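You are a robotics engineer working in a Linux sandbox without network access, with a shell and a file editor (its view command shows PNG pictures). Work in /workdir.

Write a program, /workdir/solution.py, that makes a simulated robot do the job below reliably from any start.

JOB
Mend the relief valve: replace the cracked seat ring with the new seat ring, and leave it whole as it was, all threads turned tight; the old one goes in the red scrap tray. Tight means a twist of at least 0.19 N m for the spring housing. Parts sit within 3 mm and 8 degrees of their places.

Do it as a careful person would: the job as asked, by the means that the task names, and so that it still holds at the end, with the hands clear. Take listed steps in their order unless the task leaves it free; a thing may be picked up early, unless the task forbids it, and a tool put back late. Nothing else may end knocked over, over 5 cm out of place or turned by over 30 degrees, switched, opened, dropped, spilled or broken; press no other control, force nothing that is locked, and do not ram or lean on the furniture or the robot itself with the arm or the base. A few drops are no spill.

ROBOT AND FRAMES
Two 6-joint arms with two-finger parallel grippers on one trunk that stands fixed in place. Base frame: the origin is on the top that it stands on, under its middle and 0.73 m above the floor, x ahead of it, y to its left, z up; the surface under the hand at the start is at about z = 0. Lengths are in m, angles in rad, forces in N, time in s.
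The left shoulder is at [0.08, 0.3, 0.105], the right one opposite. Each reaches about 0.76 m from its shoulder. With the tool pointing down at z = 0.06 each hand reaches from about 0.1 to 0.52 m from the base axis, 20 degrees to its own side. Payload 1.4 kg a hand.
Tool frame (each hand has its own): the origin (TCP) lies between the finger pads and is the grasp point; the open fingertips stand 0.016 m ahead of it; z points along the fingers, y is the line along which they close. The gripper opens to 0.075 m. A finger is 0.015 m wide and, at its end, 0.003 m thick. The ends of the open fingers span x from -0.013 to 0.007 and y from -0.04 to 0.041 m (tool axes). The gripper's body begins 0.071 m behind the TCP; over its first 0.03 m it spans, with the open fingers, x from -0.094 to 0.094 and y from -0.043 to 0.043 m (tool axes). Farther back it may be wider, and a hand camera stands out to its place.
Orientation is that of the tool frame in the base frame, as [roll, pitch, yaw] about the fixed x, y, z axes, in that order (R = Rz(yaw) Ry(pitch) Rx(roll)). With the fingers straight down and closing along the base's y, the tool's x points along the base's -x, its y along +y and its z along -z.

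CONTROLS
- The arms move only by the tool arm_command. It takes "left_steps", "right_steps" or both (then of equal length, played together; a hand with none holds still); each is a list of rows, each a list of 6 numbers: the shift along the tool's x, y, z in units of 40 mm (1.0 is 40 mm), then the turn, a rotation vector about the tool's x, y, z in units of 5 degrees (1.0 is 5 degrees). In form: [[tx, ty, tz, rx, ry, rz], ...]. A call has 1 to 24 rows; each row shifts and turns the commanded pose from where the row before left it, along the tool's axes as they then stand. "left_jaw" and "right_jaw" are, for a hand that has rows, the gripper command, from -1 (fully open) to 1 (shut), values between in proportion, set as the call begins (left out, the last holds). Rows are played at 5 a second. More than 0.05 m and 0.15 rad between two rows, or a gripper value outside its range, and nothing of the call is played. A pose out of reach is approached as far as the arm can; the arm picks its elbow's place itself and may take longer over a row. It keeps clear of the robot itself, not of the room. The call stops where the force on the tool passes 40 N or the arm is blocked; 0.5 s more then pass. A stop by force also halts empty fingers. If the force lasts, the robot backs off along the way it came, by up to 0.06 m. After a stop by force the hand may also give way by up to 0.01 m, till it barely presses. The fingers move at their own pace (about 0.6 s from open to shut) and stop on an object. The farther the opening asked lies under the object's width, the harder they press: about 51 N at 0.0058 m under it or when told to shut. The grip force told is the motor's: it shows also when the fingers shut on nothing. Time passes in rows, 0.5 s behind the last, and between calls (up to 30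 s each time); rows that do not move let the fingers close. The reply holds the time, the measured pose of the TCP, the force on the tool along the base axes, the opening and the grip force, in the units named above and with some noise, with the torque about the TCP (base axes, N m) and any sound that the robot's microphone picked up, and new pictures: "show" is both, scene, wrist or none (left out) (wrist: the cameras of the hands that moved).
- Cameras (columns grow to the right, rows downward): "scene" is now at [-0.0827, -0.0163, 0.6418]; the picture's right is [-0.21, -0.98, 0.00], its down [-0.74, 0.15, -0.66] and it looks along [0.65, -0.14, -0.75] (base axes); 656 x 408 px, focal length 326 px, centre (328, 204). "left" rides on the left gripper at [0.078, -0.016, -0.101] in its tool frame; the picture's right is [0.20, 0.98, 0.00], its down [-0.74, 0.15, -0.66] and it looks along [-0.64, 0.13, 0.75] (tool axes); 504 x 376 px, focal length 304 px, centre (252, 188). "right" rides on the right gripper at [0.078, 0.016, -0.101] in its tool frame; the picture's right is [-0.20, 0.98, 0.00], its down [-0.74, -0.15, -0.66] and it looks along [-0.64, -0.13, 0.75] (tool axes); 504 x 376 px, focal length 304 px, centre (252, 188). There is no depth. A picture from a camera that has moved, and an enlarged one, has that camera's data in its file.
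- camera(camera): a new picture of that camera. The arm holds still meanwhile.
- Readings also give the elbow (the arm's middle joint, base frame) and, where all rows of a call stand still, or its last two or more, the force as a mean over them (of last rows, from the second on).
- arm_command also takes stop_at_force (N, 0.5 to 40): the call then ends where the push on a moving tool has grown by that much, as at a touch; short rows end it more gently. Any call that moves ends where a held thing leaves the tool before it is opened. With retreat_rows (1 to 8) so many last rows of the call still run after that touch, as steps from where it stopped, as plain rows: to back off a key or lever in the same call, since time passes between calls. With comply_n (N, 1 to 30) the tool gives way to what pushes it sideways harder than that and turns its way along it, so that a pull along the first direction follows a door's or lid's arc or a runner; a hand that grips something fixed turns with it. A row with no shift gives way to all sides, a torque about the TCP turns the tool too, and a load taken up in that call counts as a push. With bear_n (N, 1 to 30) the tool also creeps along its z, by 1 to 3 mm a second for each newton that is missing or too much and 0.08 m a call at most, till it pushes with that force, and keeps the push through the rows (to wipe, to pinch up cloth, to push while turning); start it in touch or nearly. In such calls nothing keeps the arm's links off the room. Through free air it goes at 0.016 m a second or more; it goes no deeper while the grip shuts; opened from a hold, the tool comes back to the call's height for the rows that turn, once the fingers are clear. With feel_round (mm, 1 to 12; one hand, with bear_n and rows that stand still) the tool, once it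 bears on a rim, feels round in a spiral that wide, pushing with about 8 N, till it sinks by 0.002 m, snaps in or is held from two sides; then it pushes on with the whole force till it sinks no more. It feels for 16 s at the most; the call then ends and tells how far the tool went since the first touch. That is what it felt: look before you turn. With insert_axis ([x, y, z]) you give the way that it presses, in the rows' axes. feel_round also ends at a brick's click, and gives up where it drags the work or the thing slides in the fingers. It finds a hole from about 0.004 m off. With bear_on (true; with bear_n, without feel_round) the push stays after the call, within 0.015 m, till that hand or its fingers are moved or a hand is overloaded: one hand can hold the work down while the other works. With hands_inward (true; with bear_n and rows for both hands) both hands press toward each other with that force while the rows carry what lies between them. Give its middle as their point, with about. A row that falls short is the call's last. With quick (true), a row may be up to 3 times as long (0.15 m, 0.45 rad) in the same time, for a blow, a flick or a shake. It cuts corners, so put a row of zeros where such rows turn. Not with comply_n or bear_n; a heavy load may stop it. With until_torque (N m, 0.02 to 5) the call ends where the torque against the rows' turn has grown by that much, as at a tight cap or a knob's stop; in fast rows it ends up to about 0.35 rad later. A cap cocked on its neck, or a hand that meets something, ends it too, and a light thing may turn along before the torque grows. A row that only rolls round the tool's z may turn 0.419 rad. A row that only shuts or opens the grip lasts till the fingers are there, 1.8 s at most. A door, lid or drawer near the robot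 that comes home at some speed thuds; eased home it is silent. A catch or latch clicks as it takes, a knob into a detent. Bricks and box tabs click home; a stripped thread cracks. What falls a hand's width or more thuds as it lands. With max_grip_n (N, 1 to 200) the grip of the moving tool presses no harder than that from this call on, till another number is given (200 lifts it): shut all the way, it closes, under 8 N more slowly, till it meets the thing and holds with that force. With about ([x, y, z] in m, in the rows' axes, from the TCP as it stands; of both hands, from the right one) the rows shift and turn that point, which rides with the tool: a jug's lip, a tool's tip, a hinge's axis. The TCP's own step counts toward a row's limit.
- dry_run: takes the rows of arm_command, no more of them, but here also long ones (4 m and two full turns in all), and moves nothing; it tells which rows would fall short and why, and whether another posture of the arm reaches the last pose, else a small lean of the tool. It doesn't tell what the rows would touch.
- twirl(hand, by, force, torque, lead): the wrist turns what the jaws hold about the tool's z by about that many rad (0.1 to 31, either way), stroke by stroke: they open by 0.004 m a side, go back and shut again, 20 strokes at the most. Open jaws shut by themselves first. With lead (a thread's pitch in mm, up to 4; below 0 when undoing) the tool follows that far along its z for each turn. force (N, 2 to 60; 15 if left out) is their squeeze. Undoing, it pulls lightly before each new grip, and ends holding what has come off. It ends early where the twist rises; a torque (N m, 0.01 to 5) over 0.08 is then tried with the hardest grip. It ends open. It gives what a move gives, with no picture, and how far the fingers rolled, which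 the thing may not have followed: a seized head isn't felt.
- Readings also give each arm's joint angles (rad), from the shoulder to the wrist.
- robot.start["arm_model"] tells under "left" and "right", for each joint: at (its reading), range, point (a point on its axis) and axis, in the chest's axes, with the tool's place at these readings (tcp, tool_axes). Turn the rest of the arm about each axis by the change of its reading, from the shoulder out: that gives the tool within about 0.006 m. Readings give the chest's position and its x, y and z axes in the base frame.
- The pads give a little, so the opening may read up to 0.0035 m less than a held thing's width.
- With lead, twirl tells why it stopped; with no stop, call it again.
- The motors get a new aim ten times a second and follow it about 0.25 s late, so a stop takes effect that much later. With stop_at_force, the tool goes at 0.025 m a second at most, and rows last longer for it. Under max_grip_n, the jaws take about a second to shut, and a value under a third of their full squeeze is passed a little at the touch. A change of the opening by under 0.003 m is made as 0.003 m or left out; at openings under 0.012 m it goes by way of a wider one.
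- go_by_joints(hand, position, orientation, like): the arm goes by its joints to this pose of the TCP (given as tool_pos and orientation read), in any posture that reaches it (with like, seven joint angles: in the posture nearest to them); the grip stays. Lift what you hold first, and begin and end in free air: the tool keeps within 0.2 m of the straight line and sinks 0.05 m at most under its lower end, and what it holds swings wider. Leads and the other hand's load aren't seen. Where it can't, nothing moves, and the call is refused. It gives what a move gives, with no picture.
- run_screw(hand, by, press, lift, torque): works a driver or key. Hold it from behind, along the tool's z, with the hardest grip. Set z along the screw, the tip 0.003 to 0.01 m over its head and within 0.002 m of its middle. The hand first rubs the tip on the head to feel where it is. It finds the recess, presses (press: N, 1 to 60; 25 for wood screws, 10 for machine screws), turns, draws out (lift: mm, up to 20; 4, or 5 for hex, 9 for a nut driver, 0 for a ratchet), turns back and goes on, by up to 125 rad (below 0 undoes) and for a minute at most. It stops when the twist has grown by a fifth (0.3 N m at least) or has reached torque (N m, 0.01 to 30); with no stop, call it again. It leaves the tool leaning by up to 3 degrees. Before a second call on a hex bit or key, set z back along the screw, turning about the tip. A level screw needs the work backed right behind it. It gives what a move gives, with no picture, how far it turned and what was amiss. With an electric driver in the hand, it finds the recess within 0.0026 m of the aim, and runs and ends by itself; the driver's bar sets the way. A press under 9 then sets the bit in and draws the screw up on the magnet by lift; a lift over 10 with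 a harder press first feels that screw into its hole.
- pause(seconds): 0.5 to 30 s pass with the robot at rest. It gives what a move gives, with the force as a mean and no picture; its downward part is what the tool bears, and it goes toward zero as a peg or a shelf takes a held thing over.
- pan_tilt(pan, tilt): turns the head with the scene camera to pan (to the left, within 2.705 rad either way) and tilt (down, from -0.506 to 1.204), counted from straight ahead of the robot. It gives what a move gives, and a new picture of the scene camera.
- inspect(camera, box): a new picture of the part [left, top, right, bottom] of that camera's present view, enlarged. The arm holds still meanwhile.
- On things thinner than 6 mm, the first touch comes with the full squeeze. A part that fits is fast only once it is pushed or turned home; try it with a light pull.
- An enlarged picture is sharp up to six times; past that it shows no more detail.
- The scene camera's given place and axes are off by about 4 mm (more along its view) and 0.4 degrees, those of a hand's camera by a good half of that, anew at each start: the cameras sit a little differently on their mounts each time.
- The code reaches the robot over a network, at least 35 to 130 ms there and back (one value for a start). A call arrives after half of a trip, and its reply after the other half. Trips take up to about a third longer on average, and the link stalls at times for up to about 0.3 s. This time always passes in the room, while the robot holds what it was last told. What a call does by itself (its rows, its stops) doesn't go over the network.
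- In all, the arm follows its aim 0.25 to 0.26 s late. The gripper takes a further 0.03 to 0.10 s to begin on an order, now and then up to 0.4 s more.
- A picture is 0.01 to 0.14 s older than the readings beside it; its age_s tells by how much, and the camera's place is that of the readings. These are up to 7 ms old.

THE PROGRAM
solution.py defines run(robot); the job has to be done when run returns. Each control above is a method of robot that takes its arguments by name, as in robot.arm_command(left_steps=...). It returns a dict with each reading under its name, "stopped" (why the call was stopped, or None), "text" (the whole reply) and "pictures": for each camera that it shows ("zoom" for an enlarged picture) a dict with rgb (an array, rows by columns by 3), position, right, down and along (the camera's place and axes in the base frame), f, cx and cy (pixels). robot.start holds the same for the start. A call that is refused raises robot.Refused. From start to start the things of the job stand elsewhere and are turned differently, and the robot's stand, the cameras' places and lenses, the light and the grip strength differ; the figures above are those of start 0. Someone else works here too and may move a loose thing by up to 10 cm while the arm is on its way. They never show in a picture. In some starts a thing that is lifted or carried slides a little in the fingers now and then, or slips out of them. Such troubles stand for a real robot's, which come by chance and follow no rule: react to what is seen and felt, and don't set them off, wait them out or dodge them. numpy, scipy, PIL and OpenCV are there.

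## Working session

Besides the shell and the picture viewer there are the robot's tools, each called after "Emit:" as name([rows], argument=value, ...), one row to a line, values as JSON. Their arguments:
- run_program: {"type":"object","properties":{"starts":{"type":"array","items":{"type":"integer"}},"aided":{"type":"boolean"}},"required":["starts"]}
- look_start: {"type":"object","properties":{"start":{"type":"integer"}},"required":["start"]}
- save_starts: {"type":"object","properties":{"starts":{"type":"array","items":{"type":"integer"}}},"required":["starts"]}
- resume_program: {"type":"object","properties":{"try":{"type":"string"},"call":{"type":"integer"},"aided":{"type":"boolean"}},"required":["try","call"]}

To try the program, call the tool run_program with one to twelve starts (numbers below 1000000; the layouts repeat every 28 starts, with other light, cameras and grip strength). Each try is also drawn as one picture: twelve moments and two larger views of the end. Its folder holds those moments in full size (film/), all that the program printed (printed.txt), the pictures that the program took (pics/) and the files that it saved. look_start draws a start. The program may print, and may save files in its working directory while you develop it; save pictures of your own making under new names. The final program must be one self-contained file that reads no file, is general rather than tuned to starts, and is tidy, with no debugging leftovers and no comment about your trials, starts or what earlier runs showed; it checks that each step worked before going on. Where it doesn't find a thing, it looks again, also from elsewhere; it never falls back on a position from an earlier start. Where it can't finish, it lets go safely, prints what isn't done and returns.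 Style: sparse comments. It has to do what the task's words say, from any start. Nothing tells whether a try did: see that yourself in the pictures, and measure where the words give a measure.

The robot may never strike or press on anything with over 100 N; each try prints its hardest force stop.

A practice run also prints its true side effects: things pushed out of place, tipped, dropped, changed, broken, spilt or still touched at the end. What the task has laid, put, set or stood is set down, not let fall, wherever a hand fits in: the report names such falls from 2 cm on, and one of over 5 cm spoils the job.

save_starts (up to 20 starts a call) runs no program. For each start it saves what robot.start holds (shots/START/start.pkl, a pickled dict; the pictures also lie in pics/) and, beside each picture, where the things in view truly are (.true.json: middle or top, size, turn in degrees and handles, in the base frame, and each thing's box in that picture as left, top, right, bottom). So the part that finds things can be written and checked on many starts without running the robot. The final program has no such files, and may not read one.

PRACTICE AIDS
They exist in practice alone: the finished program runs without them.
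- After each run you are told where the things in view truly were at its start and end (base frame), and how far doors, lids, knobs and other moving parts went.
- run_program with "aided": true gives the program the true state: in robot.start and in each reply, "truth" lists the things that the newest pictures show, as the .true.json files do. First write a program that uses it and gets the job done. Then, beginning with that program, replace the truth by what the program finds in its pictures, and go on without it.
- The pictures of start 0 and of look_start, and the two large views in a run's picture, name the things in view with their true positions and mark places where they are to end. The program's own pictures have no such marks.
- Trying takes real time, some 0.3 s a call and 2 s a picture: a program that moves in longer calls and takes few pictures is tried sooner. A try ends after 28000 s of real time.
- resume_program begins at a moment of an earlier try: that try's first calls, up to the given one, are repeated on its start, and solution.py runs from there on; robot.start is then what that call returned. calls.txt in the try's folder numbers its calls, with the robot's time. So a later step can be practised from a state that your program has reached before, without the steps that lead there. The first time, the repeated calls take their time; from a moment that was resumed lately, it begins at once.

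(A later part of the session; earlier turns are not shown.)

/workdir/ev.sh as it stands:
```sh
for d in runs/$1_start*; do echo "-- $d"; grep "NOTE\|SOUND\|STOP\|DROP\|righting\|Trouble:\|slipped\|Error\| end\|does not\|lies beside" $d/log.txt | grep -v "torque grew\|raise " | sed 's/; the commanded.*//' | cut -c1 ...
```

Emit:
run_program(starts=[4016,4017,4018,4019,4020,4021,4022,4023,4024,4025,4026,4027])

```text
start 4016: the program ran to its end; ended at 580 s after 326 calls; force stops 0; side effects: none; picture: runs/079_start4016/film.png
truly, at the start (base frame, m): new seat ring middle [0.401, -0.05, 0.006], turned 37.0 degrees; spring housing middle [0.33, -0.02, 0.097], turned -90.0 degrees; scrap top [0.342, -0.226, 0.004], turned -115.0 degrees; red scrap tray middle [0.342, -0.226, 0.018], turned -115.0 degrees; small parts board middle [0.34, 0.2, 0.015], turned -90.0 degrees; hex key set middle [0.54, 0.4, 0.014], turned -80.0 degrees; spring clamp middle [0.369, 0.5, 0.012], turned -20.0 degrees; ear defenders middle [0.42, -0.51, 0.041], turned -78.0 degrees; relief valve leaflet middle [0.614, -0.119, 0.133], turned -88.0 degrees; air silencer middle [0.35, 0.705, 0.044], turned -90.0 degrees; wheel valve middle [0.261, 0.713, 0.045], turned -98.0 degrees
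truly, at the end (base frame, m): spring housing middle [0.33, -0.02, 0.097], turned -90.0 degrees; cracked seat ring middle [0.343, -0.227, 0.01], turned -121.0 degrees; scrap top [0.342, -0.226, 0.004], turned -115.0 degrees; red scrap tray middle [0.342, -0.226, 0.018], turned -115.0 degrees; small parts board middle [0.34, 0.2, 0.015], turned -90.0 degrees; ear defenders middle [0.42, -0.51, 0.041], turned -78.0 degrees; spring clamp middle [0.369, 0.5, 0.012], turned -20.0 degrees; hex key set middle [0.54, 0.4, 0.014], turned -80.0 degrees; relief valve leaflet middle [0.614, -0.119, 0.133], turned -88.0 degrees

start 4017: the program ran to its end; ended at 599 s after 347 calls; force stops 0; side effects: none; picture: runs/079_start4017/film.png
truly, at the start (base frame, m): new seat ring middle [0.236, 0.069, 0.006], turned 152.0 degrees; spring housing middle [0.33, -0.02, 0.097], turned -90.0 degrees; scrap top [0.272, -0.191, 0.004], turned -73.0 degrees; small parts board middle [0.34, 0.2, 0.015], turned -90.0 degrees; red scrap tray middle [0.272, -0.191, 0.018], turned -73.0 degrees; hex key set middle [0.54, 0.4, 0.014], turned -80.0 degrees; spring clamp middle [0.369, 0.5, 0.012], turned -20.0 degrees; ear defenders middle [0.42, -0.51, 0.041], turned -78.0 degrees; relief valve leaflet middle [0.566, -0.022, 0.133], turned -102.0 degrees; air silencer middle [0.35, 0.705, 0.044], turned -90.0 degrees; wheel valve middle [0.261, 0.713, 0.045], turned -98.0 degrees
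truly, at the end (base frame, m): spring housing middle [0.33, -0.02, 0.097], turned -90.0 degrees; cracked seat ring middle [0.273, -0.192, 0.01], turned -113.0 degrees; scrap top [0.272, -0.19, 0.004], turned -73.0 degrees; small parts board middle [0.34, 0.2, 0.015], turned -90.0 degrees; ear defenders middle [0.42, -0.51, 0.041], turned -78.0 degrees; red scrap tray middle [0.272, -0.19, 0.018], turned -73.0 degrees; spring clamp middle [0.369, 0.5, 0.012], turned -20.0 degrees; hex key set middle [0.54, 0.4, 0.014], turned -80.0 degrees; relief valve leaflet middle [0.566, -0.022, 0.133], turned -102.0 degrees

start 4018: the program ran to its end; ended at 576 s after 329 calls; force stops 0; side effects: none; picture: runs/079_start4018/film.png
truly, at the start (base frame, m): new seat ring middle [0.288, -0.124, 0.006], turned 45.0 degrees; spring housing middle [0.33, -0.02, 0.097], turned -90.0 degrees; scrap top [0.359, -0.238, 0.004], turned 78.0 degrees; red scrap tray middle [0.359, -0.238, 0.018], turned 78.0 degrees; small parts board middle [0.34, 0.2, 0.015], turned -90.0 degrees; hex key set middle [0.54, 0.4, 0.014], turned -80.0 degrees; spring clamp middle [0.369, 0.5, 0.012], turned -20.0 degrees; ear defenders middle [0.42, -0.51, 0.041], turned -78.0 degrees; relief valve leaflet middle [0.607, -0.051, 0.133], turned -91.0 degrees
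truly, at the end (base frame, m): spring housing middle [0.33, -0.02, 0.097], turned -91.0 degrees; cracked seat ring middle [0.361, -0.241, 0.01], turned -132.0 degrees; scrap top [0.359, -0.238, 0.004], turned 78.0 degrees; red scrap tray middle [0.359, -0.238, 0.018], turned 78.0 degrees; small parts board middle [0.34, 0.2, 0.015], turned -90.0 degrees; ear defenders middle [0.42, -0.51, 0.041], turned -78.0 degrees; spring clamp middle [0.369, 0.5, 0.012], turned -20.0 degrees; hex key set middle [0.54, 0.4, 0.014], turned -80.0 degrees; relief valve leaflet middle [0.607, -0.051, 0.133], turned -91.0 degrees

start 4019: the program ran to its end; ended at 576 s after 351 calls; force stops 0; side effects: none; picture: runs/079_start4019/film.png
truly, at the start (base frame, m): spring housing middle [0.33, -0.02, 0.097], turned -90.0 degrees; scrap top [0.338, -0.226, 0.004], turned -85.0 degrees; red scrap tray middle [0.338, -0.226, 0.018], turned -85.0 degrees; small parts board middle [0.34, 0.2, 0.015], turned -90.0 degrees; hex key set middle [0.54, 0.4, 0.014], turned -80.0 degrees; spring clamp middle [0.369, 0.5, 0.012], turned -20.0 degrees; ear defenders middle [0.42, -0.51, 0.041], turned -78.0 degrees; relief valve leaflet middle [0.574, 0.033, 0.133], turned -88.0 degrees
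truly, at the end (base frame, m): spring housing middle [0.33, -0.02, 0.097], turned -92.0 degrees; cracked seat ring middle [0.341, -0.224, 0.01], turned -121.0 degrees; scrap top [0.338, -0.226, 0.004], turned -85.0 degrees; red scrap tray middle [0.338, -0.226, 0.018], turned -85.0 degrees; small parts board middle [0.34, 0.2, 0.015], turned -90.0 degrees; ear defenders middle [0.42, -0.51, 0.041], turned -78.0 degrees; spring clamp middle [0.369, 0.5, 0.012], turned -20.0 degrees; hex key set middle [0.54, 0.4, 0.014], turned -80.0 degrees; relief valve leaflet middle [0.574, 0.033, 0.133], turned -88.0 degrees

start 4020: the program ran to its end; ended at 612 s after 371 calls; force stops 0; side effects: none; picture: runs/079_start4020/film.png
truly, at the start (base frame, m): new seat ring middle [0.426, -0.141, 0.006], turned -179.0 degrees; spring housing middle [0.33, -0.02, 0.097], turned -90.0 degrees; scrap top [0.149, -0.121, 0.004], turned 143.0 degrees; small parts board middle [0.34, 0.2, 0.015], turned -90.0 degrees; hex key set middle [0.54, 0.4, 0.014], turned -80.0 degrees; spring clamp middle [0.369, 0.5, 0.012], turned -20.0 degrees; ear defenders middle [0.42, -0.51, 0.041], turned -78.0 degrees; red scrap tray middle [0.149, -0.121, 0.018], turned 143.0 degrees; relief valve leaflet middle [0.617, -0.03, 0.133], turned -88.0 degrees
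truly, at the end (base frame, m): spring housing middle [0.33, -0.02, 0.097], turned -90.0 degrees; cracked seat ring middle [0.147, -0.122, 0.01], turned -49.0 degrees; scrap top [0.149, -0.121, 0.004], turned 143.0 degrees; small parts board middle [0.34, 0.2, 0.015], turned -90.0 degrees; ear defenders middle [0.42, -0.51, 0.041], turned -78.0 degrees; spring clamp middle [0.369, 0.5, 0.012], turned -20.0 degrees; hex key set middle [0.54, 0.4, 0.014], turned -80.0 degrees; red scrap tray middle [0.149, -0.121, 0.018], turned 143.0 degrees; relief valve leaflet middle [0.617, -0.03, 0.133], turned -88.0 degrees

start 4021: the program ran to its end; ended at 603 s after 372 calls; force stops 0; side effects: none; picture: runs/079_start4021/film.png
truly, at the start (base frame, m): new seat ring middle [0.209, 0.177, 0.006], turned 59.0 degrees; spring housing middle [0.33, 0.18, 0.097], turned -90.0 degrees; scrap top [0.302, -0.095, 0.004], turned -109.0 degrees; ear defenders middle [0.42, -0.31, 0.041], turned -78.0 degrees; small parts board middle [0.34, 0.4, 0.015], turned -90.0 degrees; relief valve leaflet middle [0.589, 0.191, 0.133], turned -90.0 degrees; red scrap tray middle [0.302, -0.095, 0.018], turned -109.0 degrees; hex key set middle [0.54, 0.6, 0.014], turned -80.0 degrees; spring clamp middle [0.369, 0.7, 0.012], turned -20.0 degrees
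truly, at the end (base frame, m): spring housing middle [0.33, 0.18, 0.097], turned -91.0 degrees; cracked seat ring middle [0.305, -0.091, 0.01], turned -121.0 degrees; scrap top [0.302, -0.095, 0.004], turned -109.0 degrees; ear defenders middle [0.42, -0.31, 0.041], turned -78.0 degrees; small parts board middle [0.34, 0.4, 0.015], turned -90.0 degrees; red scrap tray middle [0.302, -0.095, 0.018], turned -109.0 degrees; spring clamp middle [0.369, 0.7, 0.012], turned -20.0 degrees; hex key set middle [0.54, 0.6, 0.014], turned -80.0 degrees; relief valve leaflet middle [0.589, 0.191, 0.133], turned -90.0 degrees

start 4022: the program ran to its end; ended at 410 s after 234 calls; force stops 0; side effects: none; picture: runs/079_start4022/film.png
truly, at the start (base frame, m): new seat ring middle [0.363, -0.134, 0.006], turned -76.0 degrees; spring housing middle [0.33, -0.02, 0.097], turned -90.0 degrees; scrap top [0.175, -0.02, 0.004], turned 104.0 degrees; small parts board middle [0.34, 0.2, 0.015], turned -90.0 degrees; hex key set middle [0.54, 0.4, 0.014], turned -80.0 degrees; spring clamp middle [0.369, 0.5, 0.012], turned -20.0 degrees; ear defenders middle [0.42, -0.51, 0.041], turned -78.0 degrees; relief valve leaflet middle [0.531, -0.001, 0.133], turned -88.0 degrees; red scrap tray middle [0.175, -0.02, 0.018], turned 104.0 degrees; air silencer middle [0.35, 0.705, 0.044], turned -90.0 degrees; wheel valve middle [0.261, 0.713, 0.045], turned -98.0 degrees
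truly, at the end (base frame, m): new seat ring middle [0.363, -0.134, 0.006], turned -76.0 degrees; spring housing middle [0.33, -0.02, 0.103], turned -64.0 degrees; scrap top [0.175, -0.02, 0.004], turned 104.0 degrees; small parts board middle [0.34, 0.2, 0.015], turned -90.0 degrees; ear defenders middle [0.42, -0.51, 0.041], turned -78.0 degrees; spring clamp middle [0.369, 0.5, 0.012], turned -20.0 degrees; hex key set middle [0.54, 0.4, 0.014], turned -80.0 degrees; relief valve leaflet middle [0.531, -0.001, 0.133], turned -88.0 degrees; red scrap tray middle [0.175, -0.02, 0.018], turned 104.0 degrees
motion.Trouble: the spring housing cannot be got hold of

start 4023: the program ran to its end; ended at 587 s after 324 calls; force stops 0; side effects: none; picture: runs/079_start4023/film.png
truly, at the start (base frame, m): new seat ring middle [0.273, 0.051, 0.006], turned 44.0 degrees; spring housing middle [0.33, -0.02, 0.097], turned -90.0 degrees; scrap top [0.158, -0.069, 0.004], turned -74.0 degrees; small parts board middle [0.34, 0.2, 0.015], turned -90.0 degrees; hex key set middle [0.54, 0.4, 0.014], turned -80.0 degrees; spring clamp middle [0.369, 0.5, 0.012], turned -20.0 degrees; ear defenders middle [0.42, -0.51, 0.041], turned -78.0 degrees; relief valve leaflet middle [0.568, 0.082, 0.133], turned -95.0 degrees; red scrap tray middle [0.158, -0.069, 0.018], turned -74.0 degrees; air silencer middle [0.35, 0.705, 0.044], turned -90.0 degrees; wheel valve middle [0.261, 0.713, 0.045], turned -98.0 degrees
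truly, at the end (base frame, m): spring housing middle [0.33, -0.02, 0.097], turned -90.0 degrees; cracked seat ring middle [0.159, -0.069, 0.01], turned -71.0 degrees; scrap top [0.158, -0.069, 0.004], turned -74.0 degrees; small parts board middle [0.34, 0.2, 0.015], turned -90.0 degrees; ear defenders middle [0.42, -0.51, 0.041], turned -78.0 degrees; spring clamp middle [0.369, 0.5, 0.012], turned -20.0 degrees; hex key set middle [0.54, 0.4, 0.014], turned -80.0 degrees; relief valve leaflet middle [0.568, 0.082, 0.133], turned -95.0 degrees; red scrap tray middle [0.158, -0.069, 0.018], turned -74.0 degrees

start 4024: the program ran to its end; ended at 604 s after 368 calls; force stops 0; side effects: none; picture: runs/079_start4024/film.png
truly, at the start (base frame, m): new seat ring middle [0.227, 0.034, 0.006], turned 146.0 degrees; spring housing middle [0.33, -0.02, 0.097], turned -90.0 degrees; scrap top [0.35, -0.198, 0.004], turned 61.0 degrees; red scrap tray middle [0.35, -0.198, 0.018], turned 61.0 degrees; small parts board middle [0.34, 0.2, 0.015], turned -90.0 degrees; hex key set middle [0.54, 0.4, 0.014], turned -80.0 degrees; spring clamp middle [0.369, 0.5, 0.012], turned -20.0 degrees; ear defenders middle [0.42, -0.51, 0.041], turned -78.0 degrees; relief valve leaflet middle [0.59, -0.141, 0.133], turned -89.0 degrees
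truly, at the end (base frame, m): spring housing middle [0.33, -0.02, 0.097], turned -89.0 degrees; cracked seat ring middle [0.349, -0.197, 0.01], turned -117.0 degrees; scrap top [0.35, -0.198, 0.004], turned 61.0 degrees; small parts board middle [0.34, 0.2, 0.015], turned -90.0 degrees; red scrap tray middle [0.35, -0.198, 0.018], turned 61.0 degrees; ear defenders middle [0.42, -0.51, 0.041], turned -78.0 degrees; spring clamp middle [0.369, 0.5, 0.012], turned -20.0 degrees; hex key set middle [0.54, 0.4, 0.014], turned -80.0 degrees; relief valve leaflet middle [0.59, -0.141, 0.133], turned -89.0 degrees

start 4025: the program ran to its end; ended at 587 s after 341 calls; force stops 0; side effects: none; picture: runs/079_start4025/film.png
truly, at the start (base frame, m): spring housing middle [0.33, -0.02, 0.097], turned -90.0 degrees; scrap top [0.233, -0.197, 0.004], turned 107.0 degrees; small parts board middle [0.34, 0.2, 0.015], turned -90.0 degrees; hex key set middle [0.54, 0.4, 0.014], turned -80.0 degrees; red scrap tray middle [0.233, -0.197, 0.018], turned 107.0 degrees; spring clamp middle [0.369, 0.5, 0.012], turned -20.0 degrees; ear defenders middle [0.42, -0.51, 0.041], turned -78.0 degrees; relief valve leaflet middle [0.58, -0.014, 0.133], turned -85.0 degrees
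truly, at the end (base frame, m): spring housing middle [0.33, -0.02, 0.097], turned -92.0 degrees; cracked seat ring middle [0.232, -0.196, 0.01], turned -104.0 degrees; scrap top [0.233, -0.197, 0.004], turned 107.0 degrees; small parts board middle [0.34, 0.2, 0.015], turned -90.0 degrees; ear defenders middle [0.42, -0.51, 0.041], turned -78.0 degrees; spring clamp middle [0.369, 0.5, 0.012], turned -20.0 degrees; red scrap tray middle [0.233, -0.197, 0.018], turned 107.0 degrees; hex key set middle [0.54, 0.4, 0.014], turned -80.0 degrees; relief valve leaflet middle [0.58, -0.014, 0.133], turned -85.0 degrees

start 4026: the program ran to its end; ended at 620 s after 360 calls; force stops 0; side effects: none; picture: runs/079_start4026/film.png
truly, at the start (base frame, m): new seat ring middle [0.207, -0.13, 0.006], turned 178.0 degrees; spring housing middle [0.33, -0.02, 0.097], turned -90.0 degrees; scrap top [0.356, -0.214, 0.004], turned 54.0 degrees; red scrap tray middle [0.356, -0.214, 0.018], turned 54.0 degrees; small parts board middle [0.34, 0.2, 0.015], turned -90.0 degrees; hex key set middle [0.54, 0.4, 0.014], turned -80.0 degrees; spring clamp middle [0.369, 0.5, 0.012], turned -20.0 degrees; ear defenders middle [0.42, -0.51, 0.041], turned -78.0 degrees; relief valve leaflet middle [0.577, -0.035, 0.133], turned -81.0 degrees
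truly, at the end (base frame, m): spring housing middle [0.33, -0.02, 0.097], turned -92.0 degrees; cracked seat ring middle [0.36, -0.211, 0.01], turned -119.0 degrees; scrap top [0.357, -0.215, 0.004], turned 54.0 degrees; small parts board middle [0.34, 0.2, 0.015], turned -90.0 degrees; red scrap tray middle [0.357, -0.215, 0.018], turned 54.0 degrees; ear defenders middle [0.42, -0.51, 0.041], turned -78.0 degrees; spring clamp middle [0.369, 0.5, 0.012], turned -20.0 degrees; hex key set middle [0.54, 0.4, 0.014], turned -80.0 degrees; relief valve leaflet middle [0.577, -0.035, 0.133], turned -81.0 degrees

start 4027: the program ran to its end; ended at 589 s after 330 calls; force stops 0; side effects: none; picture: runs/079_start4027/film.png
truly, at the start (base frame, m): new seat ring middle [0.27, -0.077, 0.006], turned 69.0 degrees; spring housing middle [0.33, -0.02, 0.097], turned -90.0 degrees; scrap top [0.282, -0.246, 0.004], turned 106.0 degrees; small parts board middle [0.34, 0.2, 0.015], turned -90.0 degrees; red scrap tray middle [0.282, -0.246, 0.018], turned 106.0 degrees; hex key set middle [0.54, 0.4, 0.014], turned -80.0 degrees; spring clamp middle [0.369, 0.5, 0.012], turned -20.0 degrees; ear defenders middle [0.42, -0.51, 0.041], turned -78.0 degrees; relief valve leaflet middle [0.59, -0.105, 0.133], turned -95.0 degrees
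truly, at the end (base frame, m): spring housing middle [0.33, -0.02, 0.097], turned -91.0 degrees; cracked seat ring middle [0.282, -0.246, 0.01], turned -122.0 degrees; scrap top [0.282, -0.246, 0.004], turned 106.0 degrees; small parts board middle [0.34, 0.2, 0.015], turned -90.0 degrees; red scrap tray middle [0.282, -0.246, 0.018], turned 106.0 degrees; ear defenders middle [0.42, -0.51, 0.041], turned -78.0 degrees; spring clamp middle [0.369, 0.5, 0.012], turned -20.0 degrees; hex key set middle [0.54, 0.4, 0.014], turned -80.0 degrees; relief valve leaflet middle [0.59, -0.105, 0.133], turned -95.0 degrees
```

```bash
cd /workdir; sh ev.sh 079 | grep -v "^--\| end$"; sed -n '/== remove_housing/,$p' runs/079_start4022/log.txt | cut -c1-140 | head -64
```

```text
[133 254]   STOP arm_command stopped in row 1 (right hand): the held thing left the tool
[92 222]   STOP arm_command stopped in row 14 (right hand): the held thing left the tool
motion.Trouble: the spring housing cannot be got hold of
[22 28] == remove_housing
[24 29]   fit010 reach_housing.s sup 0.96 [-0.2  1.1  0.1  3.3 -0.6 -0. ]
[29 42] stroke -0.70 -> 2.14 (2.15) Mz -0.15 op 43.5
[33 57] stroke -0.70 -> 2.15 (2.15) Mz -0.07 op 44.6
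[37 71] stroke -0.70 -> 2.14 (2.15) Mz -0.14 op 43.7
[41 85] stroke -0.70 -> 2.16 (2.15) Mz -0.06 op 44.6
[45 99] stroke -0.70 -> 2.14 (2.15) Mz -0.08 op 44.0
[49 113] stroke -0.70 -> 2.15 (2.15) Mz -0.14 op 44.3
[53 127] stroke -0.70 -> 2.15 (2.15) Mz -0.07 op 44.6
[57 141] stroke -0.70 -> 2.15 (2.15) Mz -0.04 op 43.5
[61 156] stroke -0.70 -> 2.15 (2.15) Mz -0.06 op 44.8
[65 170] stroke -0.70 -> 2.14 (2.15) Mz -0.08 op 43.5
[69 184] stroke -0.70 -> 2.14 (2.15) Mz -0.09 op 44.6
[73 194] stroke -0.70 -> -0.32 (-0.32) Mz -0.09 op 44.0
[79 202]   fit011 see_held sup 0.82 [-0.1 -0.4  1.2  7.4 -5.4 -0. ]
[79 202] held [30.59  0.3  69.06] axis [-0.42 -0.   -0.91] op 44.6
[81 204]   fit012 see_held sup 0.38 [ -2.1  -3.9  -3.7  22.8 -33.1  -0.7]
[81 204]   fit013 see_held sup 0.93 [ -5.2  -6.7  -9.8 -24.8  18.4   0.1]
[81 204] held [46.02  0.19 81.01] axis [-0.45  0.   -0.89] op 44.0
[81 204] lift risen 0.0 slid [15.43 -0.11 11.95  2.98 30.67 -2.16] op 44.0
[87 209]   fit014 reach_housing.s sup 0.95 [-0.2  0.1  0.4 -0.5 -1.1  0.8]
[92 222]   STOP arm_command stopped in row 14 (right hand): the held thing left the tool; the commanded pose is now the measured one
[92 222] stroke -0.70 -> 1.07 (2.15) Mz 0.0 op 0.0
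[101 231]   fit015 see_held sup 0.91 [-0.3 -0.7  0.7  4.7 -7.7 -0. ]
[101 231] held [18.18 -0.16 73.46] axis [-0.39  0.   -0.92] op 43.7
[107 237]   fit016 reach_housing.s sup 0.97 [ 0.3 -0.5  0.1 -0.4 -0.4 -2.1]
[112 249]   STOP arm_command stopped in row 14 (right hand): the held thing left the tool; the commanded pose is now the measured one
[112 249] stroke -0.70 -> 1.00 (2.15) Mz 0.0 op 0.0
[121 258]   fit017 see_held sup 0.89 [ 0.4 -1.4  0.6  5.3 -5.1 -0.1]
[121 258] held [13.96 -0.65 75.66] axis [-0.37  0.01 -0.93] op 43.5
[128 265]   fit018 reach_housing.s sup 0.96 [ 0.4 -0.1 -0.1  0.1 -0.1 -1.1]
[133 277]   STOP arm_command stopped in row 14 (right hand): the held thing left the tool; the commanded pose is now the measured one
[133 277] stroke -0.70 -> 1.07 (2.15) Mz 0.01 op 0.0
[142 287]   fit019 see_held sup 0.87 [ 0.1 -1.2  0.7  5.9 -6.6 -0.1]
[142 287] held [15.43 -0.52 74.18] axis [-0.38  0.01 -0.93] op 43.5
[148 292]   fit020 reach_housing.s sup 0.96 [-0.3  0.3  0.1  0.1  0.1  0.5]
[153 305]   STOP arm_command stopped in row 14 (right hand): the held thing left the tool; the commanded pose is now the measured one
[153 305] stroke -0.70 -> 1.00 (2.15) Mz -0.05 op 0.0
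[162 314]   fit021 see_held sup 0.89 [ 0.  -1.2  0.6  6.3 -6.5 -0. ]
[162 314] held [14.7  -0.15 73.84] axis [-0.37  0.   -0.93] op 43.7
[168 320]   fit022 reach_housing.s sup 0.97 [ 0.6 -0.7 -0.  -0.1  0.3 -2.5]
[173 332]   STOP arm_command stopped in row 14 (right hand): the held thing left the tool; the commanded pose is now the measured one
[173 332] stroke -0.70 -> 1.05 (2.15) Mz -0.02 op 0.0
[182 342]   fit023 see_held sup 0.88 [ 0.2 -1.2  0.5  5.3 -6.  -0.1]
[182 342] held [18.1  -0.47 73.41] axis [-0.38  0.01 -0.92] op 43.7
[188 347]   fit024 reach_housing.s sup 0.96 [-0.8  0.7 -0.1  0.1  0.1  1.9]
[193 360]   STOP arm_command stopped in row 14 (right hand): the held thing left the tool; the commanded pose is now the measured one
[193 360] stroke -0.70 -> 1.10 (2.15) Mz 0.03 op 0.0
[202 369]   fit025 see_held sup 0.88 [ 0.5 -1.4  0.8  6.6 -5.6 -0.1]
[202 369] held [13.69 -0.74 75.17] axis [-0.37  0.01 -0.93] op 43.5
[208 375]   fit026 reach_housing.s sup 0.95 [ 0.1 -0.   0.   0.1 -0.2  0. ]
[213 387]   STOP arm_command stopped in row 13 (right hand): the held thing left the tool; the commanded pose is now the measured one
[213 387] stroke -0.70 -> 0.96 (2.15) Mz 0.0 op 7.0
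[222 396]   fit027 see_held sup 0.90 [-0.  -0.9  0.8  4.1 -6.1 -0.1]
[222 396] held [23.99 -0.26 71.8 ] axis [-0.4   0.01 -0.91] op 44.0
[225 400] Traceback (most recent call last):
  File "/workdir/harness.py", line 109, in main
    try: getattr(J,st)()
         ~~~~~~~~~~~~~^^
  File "/workdir/job.py", line 866, in remove_housing
    self.transfer(self.main, CASE, self.park_housing)
    ~~~~~~~~~~~~~^^^^^^^^^^^^^^^^^^^^^^^^^^^^^^^^^^^^
  File "/workdir/job.py", line 554, in transfer
    self.fetch(hand, part)
```

```bash
cd /workdir && wc -l motion.py vision.py job.py && cat runs/079_start4022/log.txt | head -150
```

```text
  243 motion.py
  409 vision.py
  917 job.py
 1569 total
[0 0] == prepare
[2 1]   fit001 find_valve sup 0.96 [ 4.8  0.  -4.5  0.   0.   4.7]
[3 1]   fit002 find_fingers sup 0.92 [-1.1  0.4 -0.6  0.   0.   0. ]
[6 5]   fit003 find_fingers sup 0.84 [ 2.3 -1.2 -2.7  0.   0.   0. ]
[11 9]   fit004 find sup 0.92 [-1.2 -0.4 -0.2  0.   0.   0. ]
[11 9] choose [ 0.33 -0.02  0.  ] swing 0.00 lean 0.35 merit 3.0
[13 12]   fit005 calibrate.s sup 0.94 [-2.9 15.5 -9.  16.3 44.4 30.8]
[13 12] choose [ 0.33 -0.02  0.  ] swing 0.40 lean 0.35 merit 3.0
[15 14]   fit006 calibrate.s sup 0.94 [ 2.7  0.4  1.5 -0.2 -8.2  0.7]
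[16 18] choose [ 0.33 -0.02  0.  ] swing -0.60 lean 0.35 merit 3.0
[18 21]   fit007 calibrate.s sup 0.97 [  9.2  18.   14.5  64.6 -53.7 -82.7]
[18 21] choose [ 0.33 -0.02  0.  ] swing 0.80 lean 0.35 merit 3.0
[20 25]   fit008 calibrate.s sup 0.76 [ 2.  -3.2 -1.9  0.   0.7 -4.8]
[20 25] choose [ 0.33 -0.02  0.  ] swing 0.00 lean 0.35 merit 3.0
[22 28]   fit009 calibrate.s sup 0.98 [-0.7  2.1  1.7  4.  -2.5  2.7]
[22 28] choose [ 0.33 -0.02  0.  ] swing 0.00 lean 0.45 merit 3.0
[22 28] == remove_housing
[24 29]   fit010 reach_housing.s sup 0.96 [-0.2  1.1  0.1  3.3 -0.6 -0. ]
[29 42] stroke -0.70 -> 2.14 (2.15) Mz -0.15 op 43.5
[33 57] stroke -0.70 -> 2.15 (2.15) Mz -0.07 op 44.6
[37 71] stroke -0.70 -> 2.14 (2.15) Mz -0.14 op 43.7
[41 85] stroke -0.70 -> 2.16 (2.15) Mz -0.06 op 44.6
[45 99] stroke -0.70 -> 2.14 (2.15) Mz -0.08 op 44.0
[49 113] stroke -0.70 -> 2.15 (2.15) Mz -0.14 op 44.3
[53 127] stroke -0.70 -> 2.15 (2.15) Mz -0.07 op 44.6
[57 141] stroke -0.70 -> 2.15 (2.15) Mz -0.04 op 43.5
[61 156] stroke -0.70 -> 2.15 (2.15) Mz -0.06 op 44.8
[65 170] stroke -0.70 -> 2.14 (2.15) Mz -0.08 op 43.5
[69 184] stroke -0.70 -> 2.14 (2.15) Mz -0.09 op 44.6
[73 194] stroke -0.70 -> -0.32 (-0.32) Mz -0.09 op 44.0
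[79 202]   fit011 see_held sup 0.82 [-0.1 -0.4  1.2  7.4 -5.4 -0. ]
[79 202] held [30.59  0.3  69.06] axis [-0.42 -0.   -0.91] op 44.6
[81 204]   fit012 see_held sup 0.38 [ -2.1  -3.9  -3.7  22.8 -33.1  -0.7]
[81 204]   fit013 see_held sup 0.93 [ -5.2  -6.7  -9.8 -24.8  18.4   0.1]
[81 204] held [46.02  0.19 81.01] axis [-0.45  0.   -0.89] op 44.0
[81 204] lift risen 0.0 slid [15.43 -0.11 11.95  2.98 30.67 -2.16] op 44.0
[87 209]   fit014 reach_housing.s sup 0.95 [-0.2  0.1  0.4 -0.5 -1.1  0.8]
[92 222]   STOP arm_command stopped in row 14 (right hand): the held thing left the tool; the commanded pose is now the measured one
[92 222] stroke -0.70 -> 1.07 (2.15) Mz 0.0 op 0.0
[101 231]   fit015 see_held sup 0.91 [-0.3 -0.7  0.7  4.7 -7.7 -0. ]
[101 231] held [18.18 -0.16 73.46] axis [-0.39  0.   -0.92] op 43.7
[107 237]   fit016 reach_housing.s sup 0.97 [ 0.3 -0.5  0.1 -0.4 -0.4 -2.1]
[112 249]   STOP arm_command stopped in row 14 (right hand): the held thing left the tool; the commanded pose is now the measured one
[112 249] stroke -0.70 -> 1.00 (2.15) Mz 0.0 op 0.0
[121 258]   fit017 see_held sup 0.89 [ 0.4 -1.4  0.6  5.3 -5.1 -0.1]
[121 258] held [13.96 -0.65 75.66] axis [-0.37  0.01 -0.93] op 43.5
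[128 265]   fit018 reach_housing.s sup 0.96 [ 0.4 -0.1 -0.1  0.1 -0.1 -1.1]
[133 277]   STOP arm_command stopped in row 14 (right hand): the held thing left the tool; the commanded pose is now the measured one
[133 277] stroke -0.70 -> 1.07 (2.15) Mz 0.01 op 0.0
[142 287]   fit019 see_held sup 0.87 [ 0.1 -1.2  0.7  5.9 -6.6 -0.1]
[142 287] held [15.43 -0.52 74.18] axis [-0.38  0.01 -0.93] op 43.5
[148 292]   fit020 reach_housing.s sup 0.96 [-0.3  0.3  0.1  0.1  0.1  0.5]
[153 305]   STOP arm_command stopped in row 14 (right hand): the held thing left the tool; the commanded pose is now the measured one
[153 305] stroke -0.70 -> 1.00 (2.15) Mz -0.05 op 0.0
[162 314]   fit021 see_held sup 0.89 [ 0.  -1.2  0.6  6.3 -6.5 -0. ]
[162 314] held [14.7  -0.15 73.84] axis [-0.37  0.   -0.93] op 43.7
[168 320]   fit022 reach_housing.s sup 0.97 [ 0.6 -0.7 -0.  -0.1  0.3 -2.5]
[173 332]   STOP arm_command stopped in row 14 (right hand): the held thing left the tool; the commanded pose is now the measured one
[173 332] stroke -0.70 -> 1.05 (2.15) Mz -0.02 op 0.0
[182 342]   fit023 see_held sup 0.88 [ 0.2 -1.2  0.5  5.3 -6.  -0.1]
[182 342] held [18.1  -0.47 73.41] axis [-0.38  0.01 -0.92] op 43.7
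[188 347]   fit024 reach_housing.s sup 0.96 [-0.8  0.7 -0.1  0.1  0.1  1.9]
[193 360]   STOP arm_command stopped in row 14 (right hand): the held thing left the tool; the commanded pose is now the measured one
[193 360] stroke -0.70 -> 1.10 (2.15) Mz 0.03 op 0.0
[202 369]   fit025 see_held sup 0.88 [ 0.5 -1.4  0.8  6.6 -5.6 -0.1]
[202 369] held [13.69 -0.74 75.17] axis [-0.37  0.01 -0.93] op 43.5
[208 375]   fit026 reach_housing.s sup 0.95 [ 0.1 -0.   0.   0.1 -0.2  0. ]
[213 387]   STOP arm_command stopped in row 13 (right hand): the held thing left the tool; the commanded pose is now the measured one
[213 387] stroke -0.70 -> 0.96 (2.15) Mz 0.0 op 7.0
[222 396]   fit027 see_held sup 0.90 [-0.  -0.9  0.8  4.1 -6.1 -0.1]
[222 396] held [23.99 -0.26 71.8 ] axis [-0.4   0.01 -0.91] op 44.0
[225 400] Traceback (most recent call last):
  File "/workdir/harness.py", line 109, in main
    try: getattr(J,st)()
         ~~~~~~~~~~~~~^^
  File "/workdir/job.py", line 866, in remove_housing
    self.transfer(self.main, CASE, self.park_housing)
    ~~~~~~~~~~~~~^^^^^^^^^^^^^^^^^^^^^^^^^^^^^^^^^^^^
  File "/workdir/job.py", line 554, in transfer
    self.fetch(hand, part)
    ~~~~~~~~~~^^^^^^^^^^^^
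  File "/workdir/job.py", line 530, in fetch
    raise Trouble(f"the {part.name} cannot be got hold of")
motion.Trouble: the spring housing cannot be got hold of

[225 400] == give_up
[234 409] left offsets [ 27.47  -6.39  -4.64 -25.67  14.78 -10.63] shift [-4.06 -2.04 -0.38]
[234 409] right offsets [ -7.71  -0.26  18.96  46.38 -32.71 -92.86] shift [13.15 -1.51  0.58]
[234 409] end
```

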